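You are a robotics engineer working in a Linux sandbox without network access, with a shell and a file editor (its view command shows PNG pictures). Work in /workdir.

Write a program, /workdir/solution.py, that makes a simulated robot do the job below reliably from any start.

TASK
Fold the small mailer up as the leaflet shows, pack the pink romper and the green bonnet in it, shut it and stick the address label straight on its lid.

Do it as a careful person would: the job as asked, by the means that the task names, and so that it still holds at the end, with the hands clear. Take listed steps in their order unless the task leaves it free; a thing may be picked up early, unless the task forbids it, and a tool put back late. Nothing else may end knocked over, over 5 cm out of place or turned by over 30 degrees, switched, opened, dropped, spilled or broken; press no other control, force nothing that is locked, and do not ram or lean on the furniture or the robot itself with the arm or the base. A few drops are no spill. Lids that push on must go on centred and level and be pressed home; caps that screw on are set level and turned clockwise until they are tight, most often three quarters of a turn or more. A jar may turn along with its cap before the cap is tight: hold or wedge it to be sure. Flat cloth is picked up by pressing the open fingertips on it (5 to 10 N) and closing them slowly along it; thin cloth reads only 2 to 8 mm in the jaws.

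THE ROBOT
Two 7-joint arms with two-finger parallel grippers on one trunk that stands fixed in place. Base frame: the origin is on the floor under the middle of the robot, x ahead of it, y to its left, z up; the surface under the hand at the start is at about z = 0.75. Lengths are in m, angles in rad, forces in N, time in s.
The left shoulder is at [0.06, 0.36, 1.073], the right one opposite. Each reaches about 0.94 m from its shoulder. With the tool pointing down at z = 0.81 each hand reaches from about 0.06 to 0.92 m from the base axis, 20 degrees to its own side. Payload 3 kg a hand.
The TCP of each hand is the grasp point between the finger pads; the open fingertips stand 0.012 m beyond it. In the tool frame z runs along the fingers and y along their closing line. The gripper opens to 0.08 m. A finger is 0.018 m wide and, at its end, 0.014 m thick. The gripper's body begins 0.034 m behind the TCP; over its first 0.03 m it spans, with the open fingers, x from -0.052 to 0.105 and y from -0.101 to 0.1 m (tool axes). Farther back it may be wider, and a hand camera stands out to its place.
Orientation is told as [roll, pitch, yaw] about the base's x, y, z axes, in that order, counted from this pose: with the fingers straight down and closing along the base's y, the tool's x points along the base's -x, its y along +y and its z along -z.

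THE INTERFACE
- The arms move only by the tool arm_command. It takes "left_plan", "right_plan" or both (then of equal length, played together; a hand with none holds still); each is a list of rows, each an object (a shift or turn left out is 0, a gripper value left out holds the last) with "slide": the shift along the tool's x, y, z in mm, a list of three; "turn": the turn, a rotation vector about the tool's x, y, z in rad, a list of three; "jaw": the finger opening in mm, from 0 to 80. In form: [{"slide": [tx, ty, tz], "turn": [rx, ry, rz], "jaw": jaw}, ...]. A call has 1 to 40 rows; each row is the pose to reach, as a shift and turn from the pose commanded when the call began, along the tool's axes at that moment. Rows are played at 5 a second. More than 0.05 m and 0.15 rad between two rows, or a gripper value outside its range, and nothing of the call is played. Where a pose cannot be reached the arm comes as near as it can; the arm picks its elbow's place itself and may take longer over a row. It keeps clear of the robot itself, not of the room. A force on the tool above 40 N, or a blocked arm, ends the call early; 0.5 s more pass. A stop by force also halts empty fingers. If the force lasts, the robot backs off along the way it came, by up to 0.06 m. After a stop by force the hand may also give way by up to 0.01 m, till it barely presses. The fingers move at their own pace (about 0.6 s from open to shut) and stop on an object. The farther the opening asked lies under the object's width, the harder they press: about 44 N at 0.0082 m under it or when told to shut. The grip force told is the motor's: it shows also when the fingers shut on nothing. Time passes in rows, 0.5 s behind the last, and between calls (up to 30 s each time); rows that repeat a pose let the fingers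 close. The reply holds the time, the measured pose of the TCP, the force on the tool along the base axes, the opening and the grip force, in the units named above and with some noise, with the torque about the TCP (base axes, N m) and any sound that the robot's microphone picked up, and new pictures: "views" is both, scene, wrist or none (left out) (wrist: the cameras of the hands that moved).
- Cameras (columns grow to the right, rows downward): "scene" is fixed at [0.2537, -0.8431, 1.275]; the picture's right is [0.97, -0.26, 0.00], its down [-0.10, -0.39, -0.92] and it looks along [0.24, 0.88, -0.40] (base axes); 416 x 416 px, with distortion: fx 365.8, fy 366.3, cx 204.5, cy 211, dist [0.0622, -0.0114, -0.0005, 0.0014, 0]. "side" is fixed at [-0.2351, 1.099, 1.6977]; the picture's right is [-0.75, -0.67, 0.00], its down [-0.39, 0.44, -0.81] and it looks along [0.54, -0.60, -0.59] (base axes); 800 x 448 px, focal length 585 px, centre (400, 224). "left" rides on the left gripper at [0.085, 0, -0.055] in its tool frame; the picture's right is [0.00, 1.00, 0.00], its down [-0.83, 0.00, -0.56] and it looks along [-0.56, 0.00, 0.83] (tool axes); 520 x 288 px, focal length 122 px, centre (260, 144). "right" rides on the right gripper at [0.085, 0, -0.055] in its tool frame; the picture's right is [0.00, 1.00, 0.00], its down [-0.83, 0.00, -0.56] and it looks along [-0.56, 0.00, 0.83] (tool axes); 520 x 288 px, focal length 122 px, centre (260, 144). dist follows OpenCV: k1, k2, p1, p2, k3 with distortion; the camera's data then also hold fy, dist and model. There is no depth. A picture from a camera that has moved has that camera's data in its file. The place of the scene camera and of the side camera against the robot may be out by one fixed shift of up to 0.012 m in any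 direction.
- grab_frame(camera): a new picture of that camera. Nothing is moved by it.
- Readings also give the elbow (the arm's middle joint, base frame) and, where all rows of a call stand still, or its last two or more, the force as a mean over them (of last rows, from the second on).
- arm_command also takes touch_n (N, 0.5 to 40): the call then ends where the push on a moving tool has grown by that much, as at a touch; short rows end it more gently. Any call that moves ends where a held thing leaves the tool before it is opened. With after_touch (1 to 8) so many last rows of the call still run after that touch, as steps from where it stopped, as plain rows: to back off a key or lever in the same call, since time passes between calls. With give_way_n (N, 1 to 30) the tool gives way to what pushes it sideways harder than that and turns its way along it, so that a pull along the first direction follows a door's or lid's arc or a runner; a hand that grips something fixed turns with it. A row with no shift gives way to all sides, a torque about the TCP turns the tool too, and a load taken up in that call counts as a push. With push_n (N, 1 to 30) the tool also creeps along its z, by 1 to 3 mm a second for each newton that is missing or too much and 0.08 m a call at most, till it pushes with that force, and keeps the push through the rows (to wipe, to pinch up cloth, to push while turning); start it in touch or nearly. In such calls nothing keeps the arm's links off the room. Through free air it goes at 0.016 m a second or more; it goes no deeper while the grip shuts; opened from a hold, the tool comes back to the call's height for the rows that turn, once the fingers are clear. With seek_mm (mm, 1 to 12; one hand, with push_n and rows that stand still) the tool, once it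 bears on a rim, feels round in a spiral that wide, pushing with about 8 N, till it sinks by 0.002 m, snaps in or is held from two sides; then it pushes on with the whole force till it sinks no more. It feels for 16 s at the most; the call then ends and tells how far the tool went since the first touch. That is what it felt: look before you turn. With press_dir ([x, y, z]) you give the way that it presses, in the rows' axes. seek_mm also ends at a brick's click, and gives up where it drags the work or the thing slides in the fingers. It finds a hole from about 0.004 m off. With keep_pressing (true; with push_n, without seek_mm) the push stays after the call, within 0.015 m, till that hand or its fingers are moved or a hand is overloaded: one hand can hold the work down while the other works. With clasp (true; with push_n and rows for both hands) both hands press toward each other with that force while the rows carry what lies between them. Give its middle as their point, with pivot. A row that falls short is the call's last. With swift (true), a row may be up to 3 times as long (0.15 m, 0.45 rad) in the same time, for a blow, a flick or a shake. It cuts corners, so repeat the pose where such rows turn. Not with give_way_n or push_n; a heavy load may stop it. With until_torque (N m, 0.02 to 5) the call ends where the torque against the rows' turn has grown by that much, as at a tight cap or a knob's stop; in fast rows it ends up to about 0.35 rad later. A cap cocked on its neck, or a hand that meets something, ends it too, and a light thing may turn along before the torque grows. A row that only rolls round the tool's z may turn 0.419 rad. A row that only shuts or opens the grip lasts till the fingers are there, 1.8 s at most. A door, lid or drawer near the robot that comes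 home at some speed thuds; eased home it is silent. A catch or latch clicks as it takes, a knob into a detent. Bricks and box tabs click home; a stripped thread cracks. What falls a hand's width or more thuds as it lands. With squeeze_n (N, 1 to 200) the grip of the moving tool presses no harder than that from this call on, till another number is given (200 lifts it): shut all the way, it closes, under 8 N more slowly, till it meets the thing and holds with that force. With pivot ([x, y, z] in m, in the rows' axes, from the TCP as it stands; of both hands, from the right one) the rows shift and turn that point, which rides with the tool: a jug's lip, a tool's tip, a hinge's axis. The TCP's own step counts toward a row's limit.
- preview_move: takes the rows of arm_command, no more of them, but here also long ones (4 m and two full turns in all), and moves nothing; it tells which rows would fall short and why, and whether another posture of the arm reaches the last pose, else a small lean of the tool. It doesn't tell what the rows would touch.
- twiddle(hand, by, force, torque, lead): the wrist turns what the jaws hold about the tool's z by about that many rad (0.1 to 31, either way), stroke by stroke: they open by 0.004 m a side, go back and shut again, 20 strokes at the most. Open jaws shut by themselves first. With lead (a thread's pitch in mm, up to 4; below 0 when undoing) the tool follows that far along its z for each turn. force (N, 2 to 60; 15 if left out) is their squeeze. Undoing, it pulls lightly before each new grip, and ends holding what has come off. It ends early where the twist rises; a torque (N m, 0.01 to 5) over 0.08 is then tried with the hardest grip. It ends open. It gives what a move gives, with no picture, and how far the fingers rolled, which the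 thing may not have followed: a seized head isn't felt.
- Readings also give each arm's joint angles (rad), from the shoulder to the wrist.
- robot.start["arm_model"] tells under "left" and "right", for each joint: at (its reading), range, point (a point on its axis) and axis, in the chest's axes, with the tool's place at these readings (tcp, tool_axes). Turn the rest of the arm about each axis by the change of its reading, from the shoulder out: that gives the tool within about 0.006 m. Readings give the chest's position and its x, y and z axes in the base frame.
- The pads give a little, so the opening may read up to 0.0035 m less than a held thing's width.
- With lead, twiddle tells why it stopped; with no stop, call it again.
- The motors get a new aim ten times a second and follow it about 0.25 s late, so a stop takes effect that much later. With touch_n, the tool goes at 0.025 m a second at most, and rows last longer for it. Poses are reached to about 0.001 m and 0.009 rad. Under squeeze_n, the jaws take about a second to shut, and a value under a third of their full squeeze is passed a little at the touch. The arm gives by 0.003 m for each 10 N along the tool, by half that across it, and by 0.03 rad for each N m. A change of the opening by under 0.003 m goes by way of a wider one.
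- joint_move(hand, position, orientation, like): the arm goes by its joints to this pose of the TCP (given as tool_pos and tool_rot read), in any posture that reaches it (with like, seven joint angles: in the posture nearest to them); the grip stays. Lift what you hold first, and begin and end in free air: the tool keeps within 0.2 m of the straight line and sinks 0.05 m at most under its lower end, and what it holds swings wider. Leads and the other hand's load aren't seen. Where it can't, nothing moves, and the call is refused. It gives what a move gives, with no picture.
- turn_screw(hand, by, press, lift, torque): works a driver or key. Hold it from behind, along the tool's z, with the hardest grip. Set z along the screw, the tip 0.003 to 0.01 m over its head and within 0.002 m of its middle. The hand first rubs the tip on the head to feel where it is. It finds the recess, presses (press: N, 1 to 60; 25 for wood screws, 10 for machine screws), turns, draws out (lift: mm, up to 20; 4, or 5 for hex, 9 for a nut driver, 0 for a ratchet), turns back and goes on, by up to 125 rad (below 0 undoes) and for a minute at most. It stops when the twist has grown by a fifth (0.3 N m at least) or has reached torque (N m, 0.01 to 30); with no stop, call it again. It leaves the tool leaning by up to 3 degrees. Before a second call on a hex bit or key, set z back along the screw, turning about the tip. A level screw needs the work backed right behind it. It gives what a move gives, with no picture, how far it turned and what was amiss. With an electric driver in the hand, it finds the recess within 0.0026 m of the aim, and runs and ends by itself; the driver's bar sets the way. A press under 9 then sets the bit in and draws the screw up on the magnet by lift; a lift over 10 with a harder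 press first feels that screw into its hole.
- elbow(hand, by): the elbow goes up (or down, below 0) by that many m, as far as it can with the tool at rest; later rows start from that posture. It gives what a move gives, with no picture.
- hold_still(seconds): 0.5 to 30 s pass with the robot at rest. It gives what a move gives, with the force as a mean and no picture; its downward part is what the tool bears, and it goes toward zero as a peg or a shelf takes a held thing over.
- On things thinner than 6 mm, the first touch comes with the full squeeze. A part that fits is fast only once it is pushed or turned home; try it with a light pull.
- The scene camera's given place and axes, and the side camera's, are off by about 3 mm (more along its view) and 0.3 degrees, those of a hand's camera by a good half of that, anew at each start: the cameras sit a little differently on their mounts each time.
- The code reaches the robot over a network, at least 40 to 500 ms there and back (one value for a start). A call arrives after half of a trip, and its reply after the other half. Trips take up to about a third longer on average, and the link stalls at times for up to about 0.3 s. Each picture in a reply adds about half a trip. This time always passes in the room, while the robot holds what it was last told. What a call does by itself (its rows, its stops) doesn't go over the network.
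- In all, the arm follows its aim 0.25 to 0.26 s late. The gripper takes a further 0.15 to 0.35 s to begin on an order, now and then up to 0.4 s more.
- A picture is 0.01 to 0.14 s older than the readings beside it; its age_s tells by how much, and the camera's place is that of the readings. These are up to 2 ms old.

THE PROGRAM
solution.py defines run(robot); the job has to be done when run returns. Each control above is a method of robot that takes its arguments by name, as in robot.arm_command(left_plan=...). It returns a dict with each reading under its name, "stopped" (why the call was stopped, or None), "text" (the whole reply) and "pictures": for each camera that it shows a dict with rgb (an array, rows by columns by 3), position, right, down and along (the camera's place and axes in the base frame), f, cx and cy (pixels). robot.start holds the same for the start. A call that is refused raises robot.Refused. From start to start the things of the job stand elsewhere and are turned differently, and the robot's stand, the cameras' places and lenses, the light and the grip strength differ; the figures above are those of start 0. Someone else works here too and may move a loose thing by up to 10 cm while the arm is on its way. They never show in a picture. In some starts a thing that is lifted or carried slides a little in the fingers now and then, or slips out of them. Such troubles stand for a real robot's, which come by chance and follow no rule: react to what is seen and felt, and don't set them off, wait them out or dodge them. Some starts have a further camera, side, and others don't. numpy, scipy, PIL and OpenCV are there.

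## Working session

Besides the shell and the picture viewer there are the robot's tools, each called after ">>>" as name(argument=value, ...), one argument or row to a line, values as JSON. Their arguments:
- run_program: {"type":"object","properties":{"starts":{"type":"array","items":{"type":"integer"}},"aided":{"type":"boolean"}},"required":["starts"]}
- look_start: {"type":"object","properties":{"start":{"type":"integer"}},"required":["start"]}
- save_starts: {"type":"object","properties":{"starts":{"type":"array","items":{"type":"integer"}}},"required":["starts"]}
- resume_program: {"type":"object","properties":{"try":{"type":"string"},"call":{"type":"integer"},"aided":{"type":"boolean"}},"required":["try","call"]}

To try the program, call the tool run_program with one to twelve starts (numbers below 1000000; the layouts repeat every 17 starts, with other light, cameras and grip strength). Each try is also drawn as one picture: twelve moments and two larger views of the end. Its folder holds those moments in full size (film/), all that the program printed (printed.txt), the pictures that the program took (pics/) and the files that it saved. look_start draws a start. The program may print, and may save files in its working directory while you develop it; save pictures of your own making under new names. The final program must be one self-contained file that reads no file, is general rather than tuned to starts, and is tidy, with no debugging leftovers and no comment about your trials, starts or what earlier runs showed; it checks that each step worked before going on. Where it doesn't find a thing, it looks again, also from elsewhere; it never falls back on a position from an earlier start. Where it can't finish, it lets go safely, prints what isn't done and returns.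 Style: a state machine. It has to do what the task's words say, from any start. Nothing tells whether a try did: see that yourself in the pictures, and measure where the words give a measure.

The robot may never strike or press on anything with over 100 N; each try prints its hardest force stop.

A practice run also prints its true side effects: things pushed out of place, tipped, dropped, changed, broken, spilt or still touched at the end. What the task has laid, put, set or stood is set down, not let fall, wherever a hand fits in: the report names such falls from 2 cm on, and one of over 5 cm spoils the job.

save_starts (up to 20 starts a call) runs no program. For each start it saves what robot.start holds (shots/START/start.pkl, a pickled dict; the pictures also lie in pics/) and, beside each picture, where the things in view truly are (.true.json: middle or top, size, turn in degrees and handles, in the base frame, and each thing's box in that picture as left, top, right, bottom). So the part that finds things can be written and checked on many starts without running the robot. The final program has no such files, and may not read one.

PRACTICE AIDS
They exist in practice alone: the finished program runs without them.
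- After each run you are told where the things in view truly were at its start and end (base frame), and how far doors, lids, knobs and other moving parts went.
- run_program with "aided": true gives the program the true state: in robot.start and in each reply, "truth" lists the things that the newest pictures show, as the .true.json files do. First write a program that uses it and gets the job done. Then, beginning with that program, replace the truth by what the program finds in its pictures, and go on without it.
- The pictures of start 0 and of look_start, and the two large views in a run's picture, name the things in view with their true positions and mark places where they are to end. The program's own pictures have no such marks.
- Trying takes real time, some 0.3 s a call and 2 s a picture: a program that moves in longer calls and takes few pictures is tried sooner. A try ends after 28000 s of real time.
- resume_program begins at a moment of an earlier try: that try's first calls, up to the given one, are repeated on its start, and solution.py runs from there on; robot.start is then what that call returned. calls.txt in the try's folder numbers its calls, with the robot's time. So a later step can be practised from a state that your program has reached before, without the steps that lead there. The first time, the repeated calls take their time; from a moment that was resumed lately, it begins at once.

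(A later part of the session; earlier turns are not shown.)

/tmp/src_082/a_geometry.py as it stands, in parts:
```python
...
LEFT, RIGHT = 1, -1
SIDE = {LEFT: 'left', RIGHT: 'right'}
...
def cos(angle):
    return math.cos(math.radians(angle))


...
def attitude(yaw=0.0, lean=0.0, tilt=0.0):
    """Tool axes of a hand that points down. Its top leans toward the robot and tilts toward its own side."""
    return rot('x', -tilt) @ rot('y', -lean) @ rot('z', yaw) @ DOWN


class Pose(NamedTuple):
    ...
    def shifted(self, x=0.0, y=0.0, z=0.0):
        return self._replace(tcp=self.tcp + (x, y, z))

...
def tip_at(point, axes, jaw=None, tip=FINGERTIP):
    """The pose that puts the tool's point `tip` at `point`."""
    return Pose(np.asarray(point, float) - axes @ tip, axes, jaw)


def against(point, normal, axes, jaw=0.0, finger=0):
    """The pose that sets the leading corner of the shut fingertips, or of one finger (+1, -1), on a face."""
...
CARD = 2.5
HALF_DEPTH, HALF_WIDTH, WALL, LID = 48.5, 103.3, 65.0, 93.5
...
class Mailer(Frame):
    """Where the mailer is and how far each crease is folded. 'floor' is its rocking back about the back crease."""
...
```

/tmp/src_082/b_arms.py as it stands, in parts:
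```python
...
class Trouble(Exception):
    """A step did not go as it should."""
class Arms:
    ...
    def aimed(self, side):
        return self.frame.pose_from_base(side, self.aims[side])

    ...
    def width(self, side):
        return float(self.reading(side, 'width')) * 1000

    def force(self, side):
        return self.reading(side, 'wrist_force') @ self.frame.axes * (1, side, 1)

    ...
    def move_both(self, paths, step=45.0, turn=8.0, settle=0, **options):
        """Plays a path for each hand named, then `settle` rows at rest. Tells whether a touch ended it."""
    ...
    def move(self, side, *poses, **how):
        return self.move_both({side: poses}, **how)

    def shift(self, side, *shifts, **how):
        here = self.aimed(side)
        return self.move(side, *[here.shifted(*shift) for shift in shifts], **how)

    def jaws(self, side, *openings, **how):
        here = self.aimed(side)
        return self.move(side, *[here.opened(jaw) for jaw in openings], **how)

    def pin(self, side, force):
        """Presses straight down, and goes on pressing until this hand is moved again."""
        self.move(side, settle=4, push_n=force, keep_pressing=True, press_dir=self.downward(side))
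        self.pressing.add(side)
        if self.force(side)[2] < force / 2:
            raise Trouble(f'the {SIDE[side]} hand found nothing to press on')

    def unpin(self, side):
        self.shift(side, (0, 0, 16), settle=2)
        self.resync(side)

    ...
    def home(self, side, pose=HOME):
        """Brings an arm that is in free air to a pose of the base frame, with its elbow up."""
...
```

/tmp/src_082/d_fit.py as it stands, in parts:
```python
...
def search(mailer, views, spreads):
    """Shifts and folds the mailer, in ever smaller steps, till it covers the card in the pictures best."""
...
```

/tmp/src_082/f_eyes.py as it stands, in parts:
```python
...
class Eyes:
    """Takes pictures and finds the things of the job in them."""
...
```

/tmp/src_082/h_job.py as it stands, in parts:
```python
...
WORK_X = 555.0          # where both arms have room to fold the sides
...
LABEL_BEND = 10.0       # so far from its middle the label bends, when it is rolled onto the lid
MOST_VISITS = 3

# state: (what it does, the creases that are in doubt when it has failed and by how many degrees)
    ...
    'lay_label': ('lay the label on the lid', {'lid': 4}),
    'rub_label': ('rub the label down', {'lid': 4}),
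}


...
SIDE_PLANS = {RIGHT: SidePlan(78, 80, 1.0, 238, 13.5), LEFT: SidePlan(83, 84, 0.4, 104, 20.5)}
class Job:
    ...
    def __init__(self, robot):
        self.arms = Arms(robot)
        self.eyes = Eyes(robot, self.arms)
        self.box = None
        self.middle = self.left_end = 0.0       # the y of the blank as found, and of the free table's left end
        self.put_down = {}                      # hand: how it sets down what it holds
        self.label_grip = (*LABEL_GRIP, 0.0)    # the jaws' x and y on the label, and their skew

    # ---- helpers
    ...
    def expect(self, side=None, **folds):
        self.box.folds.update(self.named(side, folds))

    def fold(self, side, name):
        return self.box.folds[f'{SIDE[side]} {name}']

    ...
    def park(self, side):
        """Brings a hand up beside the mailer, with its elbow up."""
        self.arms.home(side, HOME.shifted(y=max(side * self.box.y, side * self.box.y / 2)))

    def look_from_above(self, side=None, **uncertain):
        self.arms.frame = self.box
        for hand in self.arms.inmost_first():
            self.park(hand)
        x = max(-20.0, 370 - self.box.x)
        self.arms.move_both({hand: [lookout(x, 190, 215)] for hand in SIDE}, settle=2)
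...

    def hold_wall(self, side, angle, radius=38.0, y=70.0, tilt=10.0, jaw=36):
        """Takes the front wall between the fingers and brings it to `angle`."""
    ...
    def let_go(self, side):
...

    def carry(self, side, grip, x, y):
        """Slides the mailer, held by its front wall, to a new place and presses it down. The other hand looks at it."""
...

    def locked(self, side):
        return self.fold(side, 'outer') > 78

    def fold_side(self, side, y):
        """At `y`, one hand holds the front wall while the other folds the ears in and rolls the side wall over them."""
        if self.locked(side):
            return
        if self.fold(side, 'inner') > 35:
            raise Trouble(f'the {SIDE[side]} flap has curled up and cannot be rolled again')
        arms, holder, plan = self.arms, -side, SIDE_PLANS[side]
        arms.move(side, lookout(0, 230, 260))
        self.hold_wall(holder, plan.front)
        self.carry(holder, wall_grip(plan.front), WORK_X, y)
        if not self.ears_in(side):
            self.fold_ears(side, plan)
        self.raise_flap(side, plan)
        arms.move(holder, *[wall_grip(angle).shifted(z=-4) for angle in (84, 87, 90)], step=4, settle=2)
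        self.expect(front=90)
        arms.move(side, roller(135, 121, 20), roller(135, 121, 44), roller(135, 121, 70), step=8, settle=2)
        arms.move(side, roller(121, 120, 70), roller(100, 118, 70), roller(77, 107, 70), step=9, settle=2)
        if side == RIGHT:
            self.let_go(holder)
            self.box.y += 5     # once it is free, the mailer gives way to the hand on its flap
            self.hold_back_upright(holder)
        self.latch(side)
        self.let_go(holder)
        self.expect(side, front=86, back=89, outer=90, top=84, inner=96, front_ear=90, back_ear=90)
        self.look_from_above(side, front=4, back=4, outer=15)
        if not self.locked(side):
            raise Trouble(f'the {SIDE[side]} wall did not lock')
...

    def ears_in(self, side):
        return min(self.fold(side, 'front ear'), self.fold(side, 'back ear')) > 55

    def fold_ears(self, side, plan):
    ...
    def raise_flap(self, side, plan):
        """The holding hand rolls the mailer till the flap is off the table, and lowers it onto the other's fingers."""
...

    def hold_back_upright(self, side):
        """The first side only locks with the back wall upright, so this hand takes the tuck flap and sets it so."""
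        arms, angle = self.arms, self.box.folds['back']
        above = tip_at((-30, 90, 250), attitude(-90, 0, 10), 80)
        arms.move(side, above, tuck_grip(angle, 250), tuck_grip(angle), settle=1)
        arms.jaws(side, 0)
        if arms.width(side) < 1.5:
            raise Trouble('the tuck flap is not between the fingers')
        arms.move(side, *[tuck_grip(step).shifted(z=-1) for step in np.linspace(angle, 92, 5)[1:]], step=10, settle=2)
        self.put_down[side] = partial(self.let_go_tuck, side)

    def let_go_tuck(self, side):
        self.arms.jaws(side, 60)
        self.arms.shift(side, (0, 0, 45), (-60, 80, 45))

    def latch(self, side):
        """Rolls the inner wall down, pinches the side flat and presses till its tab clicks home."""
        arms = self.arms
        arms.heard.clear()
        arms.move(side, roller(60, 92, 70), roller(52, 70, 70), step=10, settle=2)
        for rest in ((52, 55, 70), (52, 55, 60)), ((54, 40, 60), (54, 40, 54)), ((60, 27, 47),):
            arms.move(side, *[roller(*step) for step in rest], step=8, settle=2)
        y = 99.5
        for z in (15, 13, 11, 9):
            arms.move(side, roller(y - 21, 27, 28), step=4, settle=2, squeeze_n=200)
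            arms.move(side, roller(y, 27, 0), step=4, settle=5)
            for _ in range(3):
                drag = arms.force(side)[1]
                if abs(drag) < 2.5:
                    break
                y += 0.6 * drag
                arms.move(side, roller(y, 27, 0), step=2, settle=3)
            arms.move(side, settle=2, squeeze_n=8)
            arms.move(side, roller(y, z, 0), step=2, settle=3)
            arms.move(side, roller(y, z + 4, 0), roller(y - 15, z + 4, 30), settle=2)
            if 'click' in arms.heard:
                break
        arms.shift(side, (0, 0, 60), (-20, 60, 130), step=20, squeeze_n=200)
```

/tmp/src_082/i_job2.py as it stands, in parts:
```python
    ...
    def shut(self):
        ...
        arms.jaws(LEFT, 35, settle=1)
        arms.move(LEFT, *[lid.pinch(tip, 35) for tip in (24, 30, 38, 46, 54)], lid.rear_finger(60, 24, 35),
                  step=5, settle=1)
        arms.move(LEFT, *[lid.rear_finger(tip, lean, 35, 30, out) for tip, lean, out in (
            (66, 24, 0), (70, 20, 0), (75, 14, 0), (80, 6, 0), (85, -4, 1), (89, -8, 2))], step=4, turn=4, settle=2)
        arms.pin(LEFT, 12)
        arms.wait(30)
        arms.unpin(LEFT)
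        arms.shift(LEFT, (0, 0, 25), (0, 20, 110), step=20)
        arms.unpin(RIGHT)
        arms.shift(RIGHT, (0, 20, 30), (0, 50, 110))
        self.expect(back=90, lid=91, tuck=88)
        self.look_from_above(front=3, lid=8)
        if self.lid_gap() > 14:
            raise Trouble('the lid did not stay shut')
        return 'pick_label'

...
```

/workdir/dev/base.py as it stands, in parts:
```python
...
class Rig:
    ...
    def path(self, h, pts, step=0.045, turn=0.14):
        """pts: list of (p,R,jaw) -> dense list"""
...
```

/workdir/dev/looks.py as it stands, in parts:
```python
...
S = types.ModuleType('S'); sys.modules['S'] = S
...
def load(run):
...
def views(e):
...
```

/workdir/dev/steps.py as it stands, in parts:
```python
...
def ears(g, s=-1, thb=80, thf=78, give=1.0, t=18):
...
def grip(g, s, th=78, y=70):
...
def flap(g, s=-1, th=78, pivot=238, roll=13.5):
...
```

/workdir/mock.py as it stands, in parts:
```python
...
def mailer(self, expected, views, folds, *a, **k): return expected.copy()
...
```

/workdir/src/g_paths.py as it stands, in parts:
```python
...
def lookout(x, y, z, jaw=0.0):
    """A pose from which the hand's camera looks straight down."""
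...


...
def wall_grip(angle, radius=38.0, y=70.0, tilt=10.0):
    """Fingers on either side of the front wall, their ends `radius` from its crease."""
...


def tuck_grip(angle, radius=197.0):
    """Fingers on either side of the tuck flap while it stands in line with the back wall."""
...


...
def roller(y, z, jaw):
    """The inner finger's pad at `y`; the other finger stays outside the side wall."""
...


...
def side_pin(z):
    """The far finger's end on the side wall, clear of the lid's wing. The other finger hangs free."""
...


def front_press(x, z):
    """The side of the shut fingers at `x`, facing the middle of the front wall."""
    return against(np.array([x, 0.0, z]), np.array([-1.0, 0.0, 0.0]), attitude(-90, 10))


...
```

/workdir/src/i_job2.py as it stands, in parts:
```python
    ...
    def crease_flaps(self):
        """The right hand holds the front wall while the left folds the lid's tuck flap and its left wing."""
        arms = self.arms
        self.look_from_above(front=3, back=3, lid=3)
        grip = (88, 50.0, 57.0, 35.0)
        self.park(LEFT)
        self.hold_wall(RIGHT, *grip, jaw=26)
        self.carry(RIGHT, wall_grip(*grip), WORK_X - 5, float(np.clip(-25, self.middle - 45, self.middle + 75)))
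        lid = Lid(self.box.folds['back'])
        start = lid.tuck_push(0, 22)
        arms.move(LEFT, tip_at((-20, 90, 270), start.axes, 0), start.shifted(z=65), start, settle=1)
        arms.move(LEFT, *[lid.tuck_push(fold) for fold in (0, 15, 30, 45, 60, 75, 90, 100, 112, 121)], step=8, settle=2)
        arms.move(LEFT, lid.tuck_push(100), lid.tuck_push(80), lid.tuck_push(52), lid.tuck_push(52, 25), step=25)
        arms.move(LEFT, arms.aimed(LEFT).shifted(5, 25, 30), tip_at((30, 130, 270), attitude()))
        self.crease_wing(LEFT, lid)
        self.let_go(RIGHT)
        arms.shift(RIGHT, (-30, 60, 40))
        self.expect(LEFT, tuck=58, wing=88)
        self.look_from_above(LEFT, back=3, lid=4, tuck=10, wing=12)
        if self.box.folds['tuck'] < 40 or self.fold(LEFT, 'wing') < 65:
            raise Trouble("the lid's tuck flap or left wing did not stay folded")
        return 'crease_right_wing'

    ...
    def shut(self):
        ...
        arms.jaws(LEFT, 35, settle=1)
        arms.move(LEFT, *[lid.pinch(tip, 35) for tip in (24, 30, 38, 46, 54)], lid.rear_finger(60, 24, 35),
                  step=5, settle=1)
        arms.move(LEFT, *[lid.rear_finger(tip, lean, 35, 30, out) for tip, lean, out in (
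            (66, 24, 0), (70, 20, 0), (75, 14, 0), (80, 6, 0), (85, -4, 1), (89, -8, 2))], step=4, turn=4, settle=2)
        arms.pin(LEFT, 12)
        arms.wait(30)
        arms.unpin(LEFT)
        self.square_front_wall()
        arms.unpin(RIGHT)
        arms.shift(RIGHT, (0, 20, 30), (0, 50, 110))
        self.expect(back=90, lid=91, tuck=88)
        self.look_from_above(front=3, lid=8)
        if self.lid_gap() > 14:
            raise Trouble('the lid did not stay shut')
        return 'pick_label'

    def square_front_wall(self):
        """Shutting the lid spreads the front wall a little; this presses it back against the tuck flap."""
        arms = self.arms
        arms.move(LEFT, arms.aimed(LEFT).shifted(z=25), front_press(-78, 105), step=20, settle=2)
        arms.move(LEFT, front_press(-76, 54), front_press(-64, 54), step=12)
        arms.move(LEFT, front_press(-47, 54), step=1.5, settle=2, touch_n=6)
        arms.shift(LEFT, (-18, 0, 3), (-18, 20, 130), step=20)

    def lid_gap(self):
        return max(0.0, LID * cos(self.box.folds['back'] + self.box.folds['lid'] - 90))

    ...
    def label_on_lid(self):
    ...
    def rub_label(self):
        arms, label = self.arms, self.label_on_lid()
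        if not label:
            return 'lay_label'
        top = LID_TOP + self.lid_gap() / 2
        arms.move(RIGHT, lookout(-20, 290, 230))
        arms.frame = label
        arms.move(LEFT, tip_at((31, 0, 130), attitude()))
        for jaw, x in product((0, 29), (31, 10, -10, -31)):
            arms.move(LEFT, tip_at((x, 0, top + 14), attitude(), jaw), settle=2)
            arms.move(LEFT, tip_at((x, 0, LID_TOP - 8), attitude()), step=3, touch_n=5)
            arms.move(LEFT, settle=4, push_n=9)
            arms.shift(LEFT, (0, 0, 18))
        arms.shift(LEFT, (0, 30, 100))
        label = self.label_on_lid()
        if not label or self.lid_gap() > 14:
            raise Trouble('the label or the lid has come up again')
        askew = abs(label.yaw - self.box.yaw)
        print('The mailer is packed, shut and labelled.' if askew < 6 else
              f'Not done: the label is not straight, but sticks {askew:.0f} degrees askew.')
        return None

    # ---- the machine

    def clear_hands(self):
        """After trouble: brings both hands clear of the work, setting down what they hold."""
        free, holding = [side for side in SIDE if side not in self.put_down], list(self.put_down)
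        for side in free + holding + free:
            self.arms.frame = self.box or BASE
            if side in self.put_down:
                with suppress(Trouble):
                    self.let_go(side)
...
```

```bash
cd /workdir; python3 - <<'E'
import glob,re,collections
C=collections.Counter(); rows=[]
for d in sorted(glob.glob('runs/07[026]*')+glob.glob('runs/08[13]*')):
    try: T=open(d+'/trace.txt').read()
    except: continue
    for st in ('fold_right','fold_left'):
        for seg in re.findall(r'== %s .*?(?=\n== )'%st,T,re.S):
            L=[l for l in seg.split('\n') if ' latch:' in l]
            if not L: continue
            k=[i for i,l in enumerate(L) if 'click' in l]
            C[(st,'click at %s of %d'%(k[:1] and k[0]-len(L),len(L)) if k else 'none')]+=1
            if not k: print('no click',d,st)
for k,v in sorted(C.items()): print(k,v)
print('--- back/lid at end of lay, end of rub; press force')
for d in sorted(glob.glob('runs/08[13]*')):
    T=open(d+'/trace.txt').read()
    if '== rub_label' not in T: continue
    def last(seg,k):
        m=re.findall(r'\[[^\]]*\b%s(\d+)'%k,seg); return m[-1] if m else '?'
    a=T[:T.index('== lay_label')]; b=T[:T.index('== rub_label')]
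    lay=T[T.index('== lay_label'):T.index('== rub_label')].split('\n')
    i=[n for n,l in enumerate(lay) if 'as much as was asked' in l]
    F=[re.search(r'R\(([^)]*)\)F\(([^)]*)\)',lay[i[-1]+j]).group(2).split()[-1] for j in (0,1)] if i else ''
    rub=[l for l in T[T.index('== rub_label'):].split('\n') if 'rub_label:' in l]
    seq=[]
    for l in rub:
        m=re.search(r'\bba(\d+)',l)
        if m and (not seq or seq[-1]!=m.group(1)): seq.append(m.group(1))
    print(d[5:],'shut',last(a,'ba'),last(a,'LID'),'lay',last(b,'ba'),last(b,'LID'),'end',last(T,'ba'),last(T,'LID'),'F',F,' '.join(seq))
E
grep -n "def roller" -A9 src/g_paths.py; sed -n 58,118p src/b_arms.py
```

```text
no click runs/083_start116 fold_left
('fold_left', 'click at -3 of 10') 33
('fold_left', 'click at -3 of 11') 10
('fold_left', 'click at -3 of 12') 5
('fold_left', 'click at -3 of 14') 1
('fold_left', 'click at -3 of 16') 1
('fold_left', 'click at -3 of 17') 1
('fold_left', 'click at -4 of 10') 1
('fold_left', 'none') 1
('fold_right', 'click at -3 of 10') 32
('fold_right', 'click at -3 of 11') 18
('fold_right', 'click at -3 of 13') 1
('fold_right', 'click at -3 of 16') 1
('fold_right', 'click at -3 of 27') 1
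--- back/lid at end of lay, end of rub; press force
081_start68 shut 91 92 lay 91 92 end 90 93 F ['1', '9'] 91 90
081_start69 shut 91 92 lay 91 92 end 89 94 F ['0', '7'] 91 90 89
081_start70 shut 91 92 lay 91 92 end 90 93 F ['1', '9'] 91 90
081_start71 shut 91 92 lay 90 93 end 88 95 F ['1', '9'] 90 89 88
081_start73 shut 91 91 lay 91 92 end 90 93 F ['0', '8'] 91 90
081_start74 shut 91 92 lay 91 92 end 90 93 F ['-1', '7'] 91 90
081_start76 shut 91 92 lay 87 96 end 86 96 F ['0', '9'] 87 86 85 86
081_start78 shut 91 92 lay 90 93 end 88 94 F ['-0', '7'] 90 89 88
081_start79 shut 91 92 lay 90 93 end 88 95 F ['1', '6'] 90 89 88
081_start80 shut 91 92 lay 90 93 end 89 94 F ['-1', '11'] 90 89
081_start82 shut 91 92 lay 90 93 end 89 94 F ['1', '10'] 90 89
081_start83 shut 91 92 lay 90 92 end 89 93 F ['-0', '10'] 90 89
083_start114 shut 91 92 lay 90 93 end 88 95 F ['-2', '9'] 90 89 88
083_start115 shut 91 90 lay 91 92 end 90 93 F ['0', '9'] 91 90
083_start117 shut 91 92 lay 90 93 end 88 95 F ['-1', '9'] 90 89 88
083_start118 shut 91 92 lay 91 92 end 89 94 F ['-1', '8'] 91 90 89
083_start120 shut 91 92 lay 90 93 end 89 94 F ['1', '9'] 90 89
083_start122 shut 91 92 lay 90 92 end 90 93 F ['-0', '5'] 90
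083_start124 shut 91 91 lay 87 96 end 83 100 F ['1', '19'] 87 86 85 84 83
93:def roller(y, z, jaw):
94-    """The inner finger's pad at `y`; the other finger stays outside the side wall."""
95-    return tip_at((-12, y + jaw / 2, z), attitude(), jaw)
96-
97-
98-def edge_pin(x, z):
99-    return tip_at((x, 52, z), attitude(lean=5), 40)
100-
101-
102-def side_pin(z):
        return rows

    def plans(self, paths):
        plans = {}
        for side, rows in paths.items():
            tcp, axes, jaw = self.aims[side]
            held = all(row.jaw == jaw > 0 for row in rows) and abs(self.width(side) - jaw) < 3
            plans[SIDE[side] + '_plan'] = [
                {'slide': ((row.tcp - tcp) @ axes).round(3).tolist(),
                 'turn': Rotation.from_matrix(axes.T @ row.axes).as_rotvec().round(5).tolist(),
                 **({} if held else {'jaw': float(np.clip(row.jaw, 0, 80))})} for row in rows]
        return plans

    def play(self, paths, **options):
        """One call. Tells how it ended: None, 'touch', or 'slip' where the robot missed a thing in its jaws."""
        try:
            self.reply = self.robot.arm_command(**self.plans(paths), **options)
        except self.robot.Refused as refusal:
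            raise Trouble(f'a move was refused: {refusal}') from None
        self.pressing -= set(paths)
        if 'click' in self.reply['text']:
            self.heard.add('click')
        self.aims.update({side: rows[-1] for side, rows in paths.items()})
        stop, short = self.reply['stopped'], 'out of reach' in self.reply['text']
        for side in SIDE:
            if stop or short or (side in paths and 'push_n' in options):
                self.resync(side)
        if short:
            raise Trouble('a hand could not reach its place')
        if not stop:
            return None
        if 'as much as was asked' in stop:
            return 'touch'
        if 'left the tool' in stop:
            return 'slip'
        raise Trouble(stop)

    def move_both(self, paths, step=45.0, turn=8.0, settle=0, **options):
        """Plays a path for each hand named, then `settle` rows at rest. Tells whether a touch ended it."""
        paths = {side: [self.frame.pose_to_base(side, pose) for pose in poses] or [self.aims[side]]
                 for side, poses in paths.items()}
        others = {side: [self.aims[side]] for side in SIDE if side not in paths and side not in self.pressing}
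        slips = 0
        while any(paths.values()):
            paths = {side: self.rows(side, poses, step, turn) for side, poses in paths.items()}
            count, settle = max(map(len, paths.values())) + settle, 0
            paths = {side: rows + rows[-1:] * (count - len(rows)) for side, rows in paths.items()}
            ending, done = self.play({side: rows[:40] for side, rows in paths.items()}, **options), 40
            if ending == 'touch':
                return True
            if ending == 'slip':
                slips += 1
                if slips > 5:
                    raise Trouble('the grip keeps giving way')
                row = re.search(r'row (\d+)', self.reply['stopped'])
                done = min(int(row[1]) if row else 40, count) - 1
                if others:
                    self.play(others)
            paths = {side: rows[done:] for side, rows in paths.items()}
        return False
```

```bash
cd /workdir; cat > /tmp/back.py <<'E'
import sys,glob,os,math,re; sys.path.insert(0,'/workdir/dev')
from looks import *
from multiprocessing import Pool
def one(d):
    L=load(os.path.basename(d)); out=[]
    E=[e for e in L if e['kind']=='mailer' and e['state']=='rub_label' and None not in e['files']]
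    if not E: return ''
    T=open(d+'/trace.txt').read(); tb=re.findall(r'\[[^\]]*\bba(\d+)',T)[-1]; tl=re.findall(r'\[[^\]]*\bLID(\d+)',T)[-1]
    e=E[-1]; eyes=S.Eyes(None,None); V=views(e)
    for f in ({'lid':4,'back':4},{'lid':4,'back':4,'front':3}):
        x=S.Mailer(*e['expected']); m=eyes.mailer(x,V,f)
        out.append('back %.1f lid %.1f front %.1f gap %.0f'%(m.folds['back'],m.folds['lid'],m.folds['front'],93.5*math.cos(math.radians(m.folds['back']+m.folds['lid']-90))))
    return os.path.basename(d)+' true %s %s | '%(tb,tl)+' | '.join(out)
D=sorted(glob.glob('/workdir/runs/08[13]*'))
with Pool(2) as p: print('\n'.join(r for r in p.map(one,D) if r))
E
python3 /tmp/back.py; sed -n 1,45p src/b_arms.py
```

```text
081_start68 true 90 93 | back 92.2 lid 110.2 front 91.5 gap -36 | back 92.1 lid 110.4 front 90.0 gap -36
081_start69 true 89 94 | back 89.4 lid 88.2 front 85.0 gap 4 | back 90.1 lid 87.2 front 83.4 gap 4
081_start70 true 90 93 | back 91.9 lid 91.1 front 92.2 gap -5 | back 92.5 lid 91.9 front 90.9 gap -7
081_start71 true 88 95 | back 88.7 lid 84.1 front 85.2 gap 12 | back 87.7 lid 85.3 front 86.5 gap 11
081_start73 true 90 93 | back 90.1 lid 88.2 front 86.7 gap 3 | back 90.2 lid 87.6 front 86.3 gap 4
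081_start74 true 90 93 | back 89.5 lid 90.7 front 88.3 gap -0 | back 90.9 lid 90.5 front 85.5 gap -2
081_start76 true 86 96 | back 87.4 lid 94.0 front 92.7 gap -2 | back 87.3 lid 94.0 front 90.4 gap -2
081_start78 true 88 94 | back 87.4 lid 87.4 front 87.6 gap 9 | back 87.3 lid 88.9 front 87.8 gap 6
081_start79 true 88 95 | back 88.9 lid 92.0 front 90.7 gap -2 | back 89.2 lid 92.0 front 88.9 gap -2
081_start80 true 89 94 | back 87.9 lid 89.6 front 89.3 gap 4 | back 87.9 lid 90.6 front 89.5 gap 2
081_start82 true 89 94 | back 87.5 lid 89.2 front 88.6 gap 5 | back 88.3 lid 90.1 front 87.1 gap 3
081_start83 true 89 93 | back 90.3 lid 90.6 front 85.8 gap -1 | back 90.1 lid 90.5 front 86.0 gap -1
083_start114 true 88 95 | back 89.0 lid 91.6 front 92.2 gap -1 | back 89.1 lid 91.6 front 91.0 gap -1
083_start115 true 90 93 | back 91.6 lid 93.6 front 91.8 gap -9 | back 91.6 lid 93.5 front 92.3 gap -8
083_start117 true 88 95 | back 90.4 lid 91.4 front 92.0 gap -3 | back 90.4 lid 91.9 front 89.6 gap -4
083_start118 true 89 94 | back 91.7 lid 91.3 front 91.0 gap -5 | back 91.7 lid 90.7 front 90.6 gap -4
083_start120 true 89 94 | back 90.5 lid 88.4 front 91.8 gap 2 | back 90.5 lid 88.3 front 90.2 gap 2
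083_start122 true 90 93 | back 92.9 lid 94.9 front 93.2 gap -13 | back 92.7 lid 94.9 front 94.9 gap -12
083_start124 true 83 100 | back 86.6 lid 89.9 front 91.4 gap 6 | back 86.4 lid 90.0 front 89.3 gap 6
# ---------------------------------------------------------------------------------------------------- the arms

HOME = Pose(np.array([520.0, 220.0, 270.0]), attitude())
HOME_JOINTS = [0.15, 0.05, 0.15, 2.25, 0.0, 0.85, 0.3]
BASE = Frame()


class Trouble(Exception):
    """A step did not go as it should."""


class Arms:
    """Moves the hands along poses given in `frame`, and reads what they feel."""

    def __init__(self, robot):
        self.robot, self.reply, self.frame = robot, robot.start, BASE
        self.aims = {side: self.measured(side)._replace(jaw=min(80.0, self.width(side))) for side in SIDE}
        self.pressing, self.heard = set(), set()

    def reading(self, side, name):
        return np.array(self.reply[f'{SIDE[side]}_{name}'], float)

    def measured(self, side):
        axes = Rotation.from_euler('xyz', self.reading(side, 'tool_rot')).as_matrix() @ DOWN
        return Pose(self.reading(side, 'tool_pos') * 1000, axes)

    def resync(self, side):
        self.aims[side] = self.measured(side).opened(self.aims[side].jaw)

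    def aimed(self, side):
        return self.frame.pose_from_base(side, self.aims[side])

    def actual(self, side):
        return self.frame.pose_from_base(side, self.measured(side))

    def width(self, side):
        return float(self.reading(side, 'width')) * 1000

    def force(self, side):
        return self.reading(side, 'wrist_force') @ self.frame.axes * (1, side, 1)

    def inmost_first(self):
        return sorted(SIDE, key=lambda side: side * self.reading(side, 'tool_pos')[1])

    def downward(self, side):
```

```bash
cd /workdir; python3 - <<'E'
def sub(f,a,b):
    s=open(f).read(); assert s.count(a)==1,(f,a,s.count(a)); open(f,'w').write(s.replace(a,b))
# arms
sub('src/b_arms.py','''    """A step did not go as it should."""
''','''    """A step did not go as it should."""


class Overload(Trouble):
    """The robot stopped because a hand met too much force."""
''')
sub('src/b_arms.py',"""            return 'slip'
        raise Trouble(stop)
""","""            return 'slip'
        raise Overload(stop) if 'passed its limit' in stop else Trouble(stop)
""")
# paths
sub('src/g_paths.py','''def edge_pin(x, z):
''','''def curl_sweep(y, z, tilt, jaw):
    """The outer finger's pad at `y`, on the side wall. The tilt keeps the inner finger above the curled flap."""
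    return tip_at((-12, y, z), attitude(tilt=tilt), jaw, (0, jaw / 2, 12))


def edge_pin(x, z):
''')
sub('src/g_paths.py','''def front_press(x, z):
    """The side of the shut fingers at `x`, facing the middle of the front wall."""
    return against(np.array([x, 0.0, z]), np.array([-1.0, 0.0, 0.0]), attitude(-90, 10))
''','''def front_press(out, z):
    """The side of the shut fingers, `out` from where the front wall's outer face should be."""
    return against(np.array([-HALF_DEPTH - CARD / 2 - out, 0.0, z]), np.array([-1.0, 0.0, 0.0]), attitude(-90, 10))


def back_press(out, z):
    """The far finger's pad, `out` from where the back wall's outer face should be. The other finger clears the lid."""
    return tip_at((HALF_DEPTH + CARD / 2 + out, 0, z), attitude(-90, -22), 80, (0, 41.3, 12))
''')
# job
sub('src/h_job.py',"""    'rub_label': ('rub the label down', {'lid': 4}),
""","""    'rub_label': ('rub the label down', {'lid': 4}),
    'square_walls': ('set the front and back walls square', {'lid': 4}),
""")
sub('src/h_job.py',"""        self.put_down = {}                      # hand: how it sets down what it holds
""","""        self.put_down = {}                      # hand: how it sets down what it holds
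        self.curled, self.clicked = set(), set()    # the sides whose flap has been rolled, and whose tab has clicked
""")
s=open('src/h_job.py').read()
old=s[s.index("    def locked(self, side):"):s.index("    def ears_in(self, side):")]
new='''    def locked(self, side):
        return side in self.clicked and self.fold(side, 'outer') > 78

    def fold_side(self, side, y):
        """At `y`, one hand holds the front wall while the other folds the ears in and rolls the side wall over them."""
        if self.locked(side):
            return
        arms, holder, plan = self.arms, -side, SIDE_PLANS[side]
        arms.move(side, lookout(0, 230, 260))
        self.hold_wall(holder, plan.front)
        self.carry(holder, wall_grip(plan.front), WORK_X, y)
        if side in self.curled:
            self.catch_curled_flap(side)
        else:
            if not self.ears_in(side):
                self.fold_ears(side, plan)
            self.raise_flap(side, plan)
            self.roll_flap(side)
        self.latch(side)
        self.let_go(holder)
        self.expect(side, front=86, back=89, outer=90, top=84, inner=96, front_ear=90, back_ear=90)
        self.look_from_above(side, front=4, back=4, outer=15)
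        if not self.locked(side):
            self.clicked.discard(side)
            self.expect(side, **CURLED)
            raise Trouble(f'the {SIDE[side]} wall did not stay locked')
        self.expect(side, outer=90)

'''
s=s.replace(old,new)
old=s[s.index("    def hold_back_upright(self, side):"):s.index("    def let_go_tuck(")]
new='''    def roll_flap(self, side):
        """Opens the jaws astride the upright flap and curls it in over the ears."""
        arms = self.arms
        self.hold_front_upright(-side)
        arms.move(side, roller(135, 121, 20), roller(135, 121, 44), roller(135, 121, 70), step=8, settle=2)
        arms.move(side, roller(121, 120, 70), roller(100, 118, 70), roller(77, 107, 70), step=9, settle=2)
        if side == RIGHT:
            self.hold_back_upright(-side)
        arms.move(side, roller(60, 92, 70), roller(52, 70, 70), step=10, settle=2)
        self.curled.add(side)
        self.expect(side, **CURLED)

    def catch_curled_flap(self, side):
        """Stands a flap that has sprung open up again, and brings the jaws astride it."""
        arms = self.arms
        self.hold_front_upright(-side)
        arms.move(side, curl_sweep(185, 190, 38, 80), curl_sweep(180, 38, 38, 80), settle=1)
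        arms.move(side, curl_sweep(135, 38, 38, 80), curl_sweep(118, 44, 38, 80), step=8, settle=2)
        if side == RIGHT:
            self.hold_back_upright(-side)
        arms.move(side, curl_sweep(112, 48, 30, 72), curl_sweep(112, 54, 0, 60), step=6, turn=5, settle=2)

    def hold_front_upright(self, side):
        self.arms.move(side, *[wall_grip(angle).shifted(z=-4) for angle in (84, 87, 90)], step=4, settle=2)
        self.expect(front=90)

    def hold_back_upright(self, side):
        """The first side only locks with the back wall upright, so this hand leaves the front wall for the tuck flap."""
        arms, angle = self.arms, self.box.folds['back']
        self.let_go(side)
        self.box.y += 5     # once it is free, the mailer gives way to the hand on its flap
        above = tip_at((-30, 90, 250), attitude(-90, 0, 10), 80)
        arms.move(side, above, tuck_grip(angle, 250), tuck_grip(angle), settle=1)
        arms.jaws(side, 0)
        if arms.width(side) < 1.5:
            raise Trouble('the tuck flap is not between the fingers')
        arms.move(side, *[tuck_grip(step).shifted(z=-1) for step in np.linspace(angle, 92, 5)[1:]], step=10, settle=2)
        self.put_down[side] = partial(self.let_go_tuck, side)

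'''
s=s.replace(old,new)
old=s[s.index("    def latch(self, side):"):]
new='''    def latch(self, side):
        """Rolls the inner wall down, pinches the side flat and presses till its tab clicks home."""
        arms, held = self.arms, self.arms.aimed(-side)
        arms.heard.clear()
        for rest in ((52, 55, 70 if side not in self.caught else 60), (52, 55, 60)), ((54, 40, 60), (54, 40, 54)), ((60, 27, 47),):
            arms.move(side, *[roller(*step) for step in rest], step=8, settle=2)
'''
new='''    def latch(self, side):
        """Rolls the inner wall down, pinches the side flat and presses till its tab clicks home."""
        arms, held = self.arms, self.arms.aimed(-side)
        for rest in ((52, 55, 60),), ((54, 40, 60), (54, 40, 54)), ((60, 27, 47),):
            arms.move(side, *[roller(*step) for step in rest], step=8, settle=2)
        y = 99.5
        for z in (15, 13, 11, 9):
            try:
                y = self.pinch_side(side, y)
                arms.move(side, roller(y, z, 0), step=2, settle=3)
                arms.move(side, roller(y, z + 4, 0), roller(y - 15, z + 4, 30), settle=2)
            except Overload:
                arms.move_both({-side: [held], side: [roller(y - 21, 27, 28)]}, step=4, squeeze_n=200)
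            if 'click' in arms.heard:
                self.clicked.add(side)
                break
        arms.shift(side, (0, 0, 60), (-20, 60, 130), step=20, squeeze_n=200)
        if side not in self.clicked:
            raise Trouble(f"the {SIDE[side]} wall's tab did not click home")

    def pinch_side(self, side, y):
        """Pinches the side flat, centres the jaws on it and eases their grip. Tells the y at which it stands."""
        arms = self.arms
        arms.move(side, roller(y - 21, 27, 28), step=4, settle=2, squeeze_n=200)
        arms.move(side, roller(y, 27, 0), step=4, settle=5)
        for _ in range(3):
            drag = arms.force(side)[1]
            if abs(drag) < 2.5:
                break
            y += 0.6 * drag
            arms.move(side, roller(y, 27, 0), step=2, settle=3)
        arms.move(side, settle=2, squeeze_n=8)
        return y
'''
s=s.replace(old,new)
s=s.replace("""        arms.move(side, roller(60, 92, 70), roller(52, 70, 70), step=10, settle=2)
        self.curled.add(side)
        self.expect(side, **CURLED)
""","""        arms.move(side, roller(60, 92, 70), roller(52, 70, 70), step=10, settle=2)
        self.curled.add(side)
        self.expect(side, **CURLED)
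        arms.move(side, roller(52, 55, 70), step=8)
""")
s=s.replace("""        arms, held = self.arms, self.arms.aimed(-side)
""","""        arms, held = self.arms, self.arms.aimed(-side)
        arms.heard.clear()
""")
s=s.replace("MOST_VISITS = 3\n","CURLED = {'outer': 50, 'top': 57, 'inner': 57}    # how a rolled flap springs back if its tab is not home\nMOST_VISITS = 3\n")
open('src/h_job.py','w').write(s)

s=open('src/i_job2.py').read()
old=s[s.index("    def square_front_wall(self):"):s.index("    def lid_gap(self):")]
s=s.replace(old,'''    def pin_side(self):
        arms = self.arms
        self.park(LEFT)
        self.park(RIGHT)
        arms.move(RIGHT, side_pin(190).shifted(-20, 50), side_pin(110).shifted(y=20), side_pin(78), settle=2)
        arms.move(RIGHT, side_pin(67), step=3)
        arms.pin(RIGHT, 24)

    def unpin_side(self):
        self.arms.unpin(RIGHT)
        self.arms.shift(RIGHT, (0, 20, 30), (0, 50, 110))

''')
s=s.replace("""        self.park(LEFT)
        self.park(RIGHT)
        arms.move(RIGHT, side_pin(190).shifted(-20, 50), side_pin(110).shifted(y=20), side_pin(78), settle=2)
        arms.move(RIGHT, side_pin(67), step=3)
        arms.pin(RIGHT, 24)
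        start = lid.front_finger""","""        self.pin_side()
        start = lid.front_finger""")
s=s.replace("""        self.square_front_wall()
        arms.unpin(RIGHT)
        arms.shift(RIGHT, (0, 20, 30), (0, 50, 110))
""","""        arms.shift(LEFT, (0, 0, 25), (0, 20, 110), step=20)
        self.unpin_side()
""")
s=s.replace("""        arms.shift(LEFT, (0, 30, 100))
        label = self.label_on_lid()
        if not label or self.lid_gap() > 14:
""",'''        arms.shift(LEFT, (0, 30, 100))
        if not self.label_on_lid():
            raise Trouble('the label has come off the lid')
        return 'square_walls'

    def square_walls(self):
        """Shutting and pressing spread the back and front walls a little; this sets them upright again."""
        arms = self.arms
        self.pin_side()
        for press in back_press, front_press:
            arms.move(LEFT, press(26, 150), press(26, 100), settle=1)
            arms.move(LEFT, press(24, 54), press(13, 54), step=12)
            arms.move(LEFT, press(-2.5, 54), step=1.5, settle=2, touch_n=6)
            arms.move(LEFT, press(15, 57), press(15, 150), step=20)
        self.unpin_side()
        label = self.label_on_lid()
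        if not label or self.lid_gap() > 14:
''')
open('src/i_job2.py','w').write(s)
E
awk 'length>120 {print FILENAME": "FNR": "length}' src/*.py; grep -n "pin_side" src/*.py; sed -n '/def roll_flap/,/def hold_front/p' src/h_job.py; grep -n "def under_flap" -A8 src/g_paths.py; grep -h "LOOK" runs/08[13]*/trace.txt runs/076*/trace.txt | grep -E " fr[+-][0-9]+ LID[+-]" | grep -E "LID9[0-9]" | sed -E 's/.* LID([+-][0-9]+) .*/\1/' | sort -n | uniq -c | tr '\n' ';'
```

```text
src/h_job.py: 420: 121
src/i_job2.py:143:        self.pin_side()
src/i_job2.py:159:        self.unpin_side()
src/i_job2.py:166:    def pin_side(self):
src/i_job2.py:174:    def unpin_side(self):
src/i_job2.py:298:        self.pin_side()
src/i_job2.py:304:        self.unpin_side()
    def roll_flap(self, side):
        """Opens the jaws astride the upright flap and curls it in over the ears."""
        arms = self.arms
        self.hold_front_upright(-side)
        arms.move(side, roller(135, 121, 20), roller(135, 121, 44), roller(135, 121, 70), step=8, settle=2)
        arms.move(side, roller(121, 120, 70), roller(100, 118, 70), roller(77, 107, 70), step=9, settle=2)
        if side == RIGHT:
            self.hold_back_upright(-side)
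        arms.move(side, roller(60, 92, 70), roller(52, 70, 70), step=10, settle=2)
        self.curled.add(side)
        self.expect(side, **CURLED)
        arms.move(side, roller(52, 55, 70), step=8)

    def catch_curled_flap(self, side):
        """Stands a flap that has sprung open up again, and brings the jaws astride it."""
        arms = self.arms
        self.hold_front_upright(-side)
        arms.move(side, curl_sweep(185, 190, 38, 80), curl_sweep(180, 38, 38, 80), settle=1)
        arms.move(side, curl_sweep(135, 38, 38, 80), curl_sweep(118, 44, 38, 80), step=8, settle=2)
        if side == RIGHT:
            self.hold_back_upright(-side)
        arms.move(side, curl_sweep(112, 48, 30, 72), curl_sweep(112, 54, 0, 60), step=6, turn=5, settle=2)

    def hold_front_upright(self, side):
86:def under_flap(angle, yaw, tilt, radius, x):
87-    """Shut fingertips under the side flap, which is raised by `angle`."""
88-    gap = 1.25 + (9 * abs(sin(yaw)) + 15 * abs(cos(yaw))) * sin(min(90, angle + tilt))
89-    point = (x, HALF_WIDTH + radius * cos(angle) + gap * sin(angle), 1.25 + radius * sin(angle) - gap * cos(angle))
90-    return tip_at(point, attitude(yaw, 0, tilt), 0)
91-
92-
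93-def roller(y, z, jaw):
94-    """The inner finger's pad at `y`; the other finger stays outside the side wall."""
      1 +3;
```

```bash
cd /workdir && ls && cat build.py && wc -l src/* && ls dev
```

```text
build.py
clear.py
dev
ik.py
mock.py
mont.py
pics
runs
shots
solution.py
src
start0
t1.py
t10.py
t11.py
t12.py
t13.py
t14.py
t15.py
t16.py
t17.py
t18.py
t19.py
t2.py
t20.py
t21.py
t22.py
t23.py
t24.py
t25.py
t26.py
t27.py
t28.py
t3.py
t4.py
t5.py
t6.py
t7.py
t8.py
t9.py
tr.sh
v
vis.py
"""build.py [final] [stop=STATE] [fall=0] [recover=1] [resume=RUN:STATE[:k],...] [extra=file]"""
import sys, glob, json, re
opt = dict(a.split('=') if '=' in a else (a, 1) for a in sys.argv[1:])
parts = [open(f).read().strip('\n') for f in sorted(glob.glob('/workdir/src/*.py'))]
src = parts[0]
for p in parts[1:]: src += ('\n\n' if p.startswith(' ') else '\n\n\n') + p
src += '\n'
if 'final' not in opt:
    R = []
    for spec in filter(None, opt.get('resume', '').split(',')):
        run, state, *k = spec.split(':'); d, = glob.glob('/workdir/runs/%s*/states.json' % run if '_' not in run else '/workdir/runs/%s/states.json' % run)
        s = [s for s in json.load(open(d)) if s['state'] == state][int(k[0]) if k else 0]; R.append(s); print(d.split('/')[-2], state, 'call', s['call'], 't', s['t'])
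    names = sorted(set(re.findall(r"return '([a-z_]+)'", src[src.index('class Job'):])) | {'survey'})
    names = [n for n in names if 'def %s(self)' % n in src]
    src += open('/workdir/dev/harness.py').read() + '\nRESUMES = %r\nSTOP_AT = %r\nFALL = %s\nRECOVER = %s\nSTATE_NAMES = %r\n' % (R, opt.get('stop'), opt.get('fall', 1), opt.get('recover', 0), names)
    if 'extra' in opt: src += open(opt['extra']).read()
open('/workdir/solution.py', 'w').write(src)
compile(src, 'solution.py', 'exec')
  176 src/a_geometry.py
  174 src/b_arms.py
  127 src/c_views.py
  153 src/d_fit.py
  110 src/e_things.py
   83 src/f_eyes.py
  163 src/g_paths.py
  469 src/h_job.py
  345 src/i_job2.py
 1800 total
arm.py
audit.py
base.py
data.py
e1.py
e10.py
e11.py
e12.py
e13.py
e14.py
e15.py
e16.py
e17.py
e18.py
e19.py
e2.py
e20.py
e21.py
e22.py
e23.py
e3.py
e4.py
e5.py
e6.py
e7.py
e8.py
e9.py
harness.py
lab0.py
lab1.py
looks.py
model.py
obst.py
ov.py
pc.py
score.py
steps.py
steps2.py
survey.py
x1.py
x2.py
```

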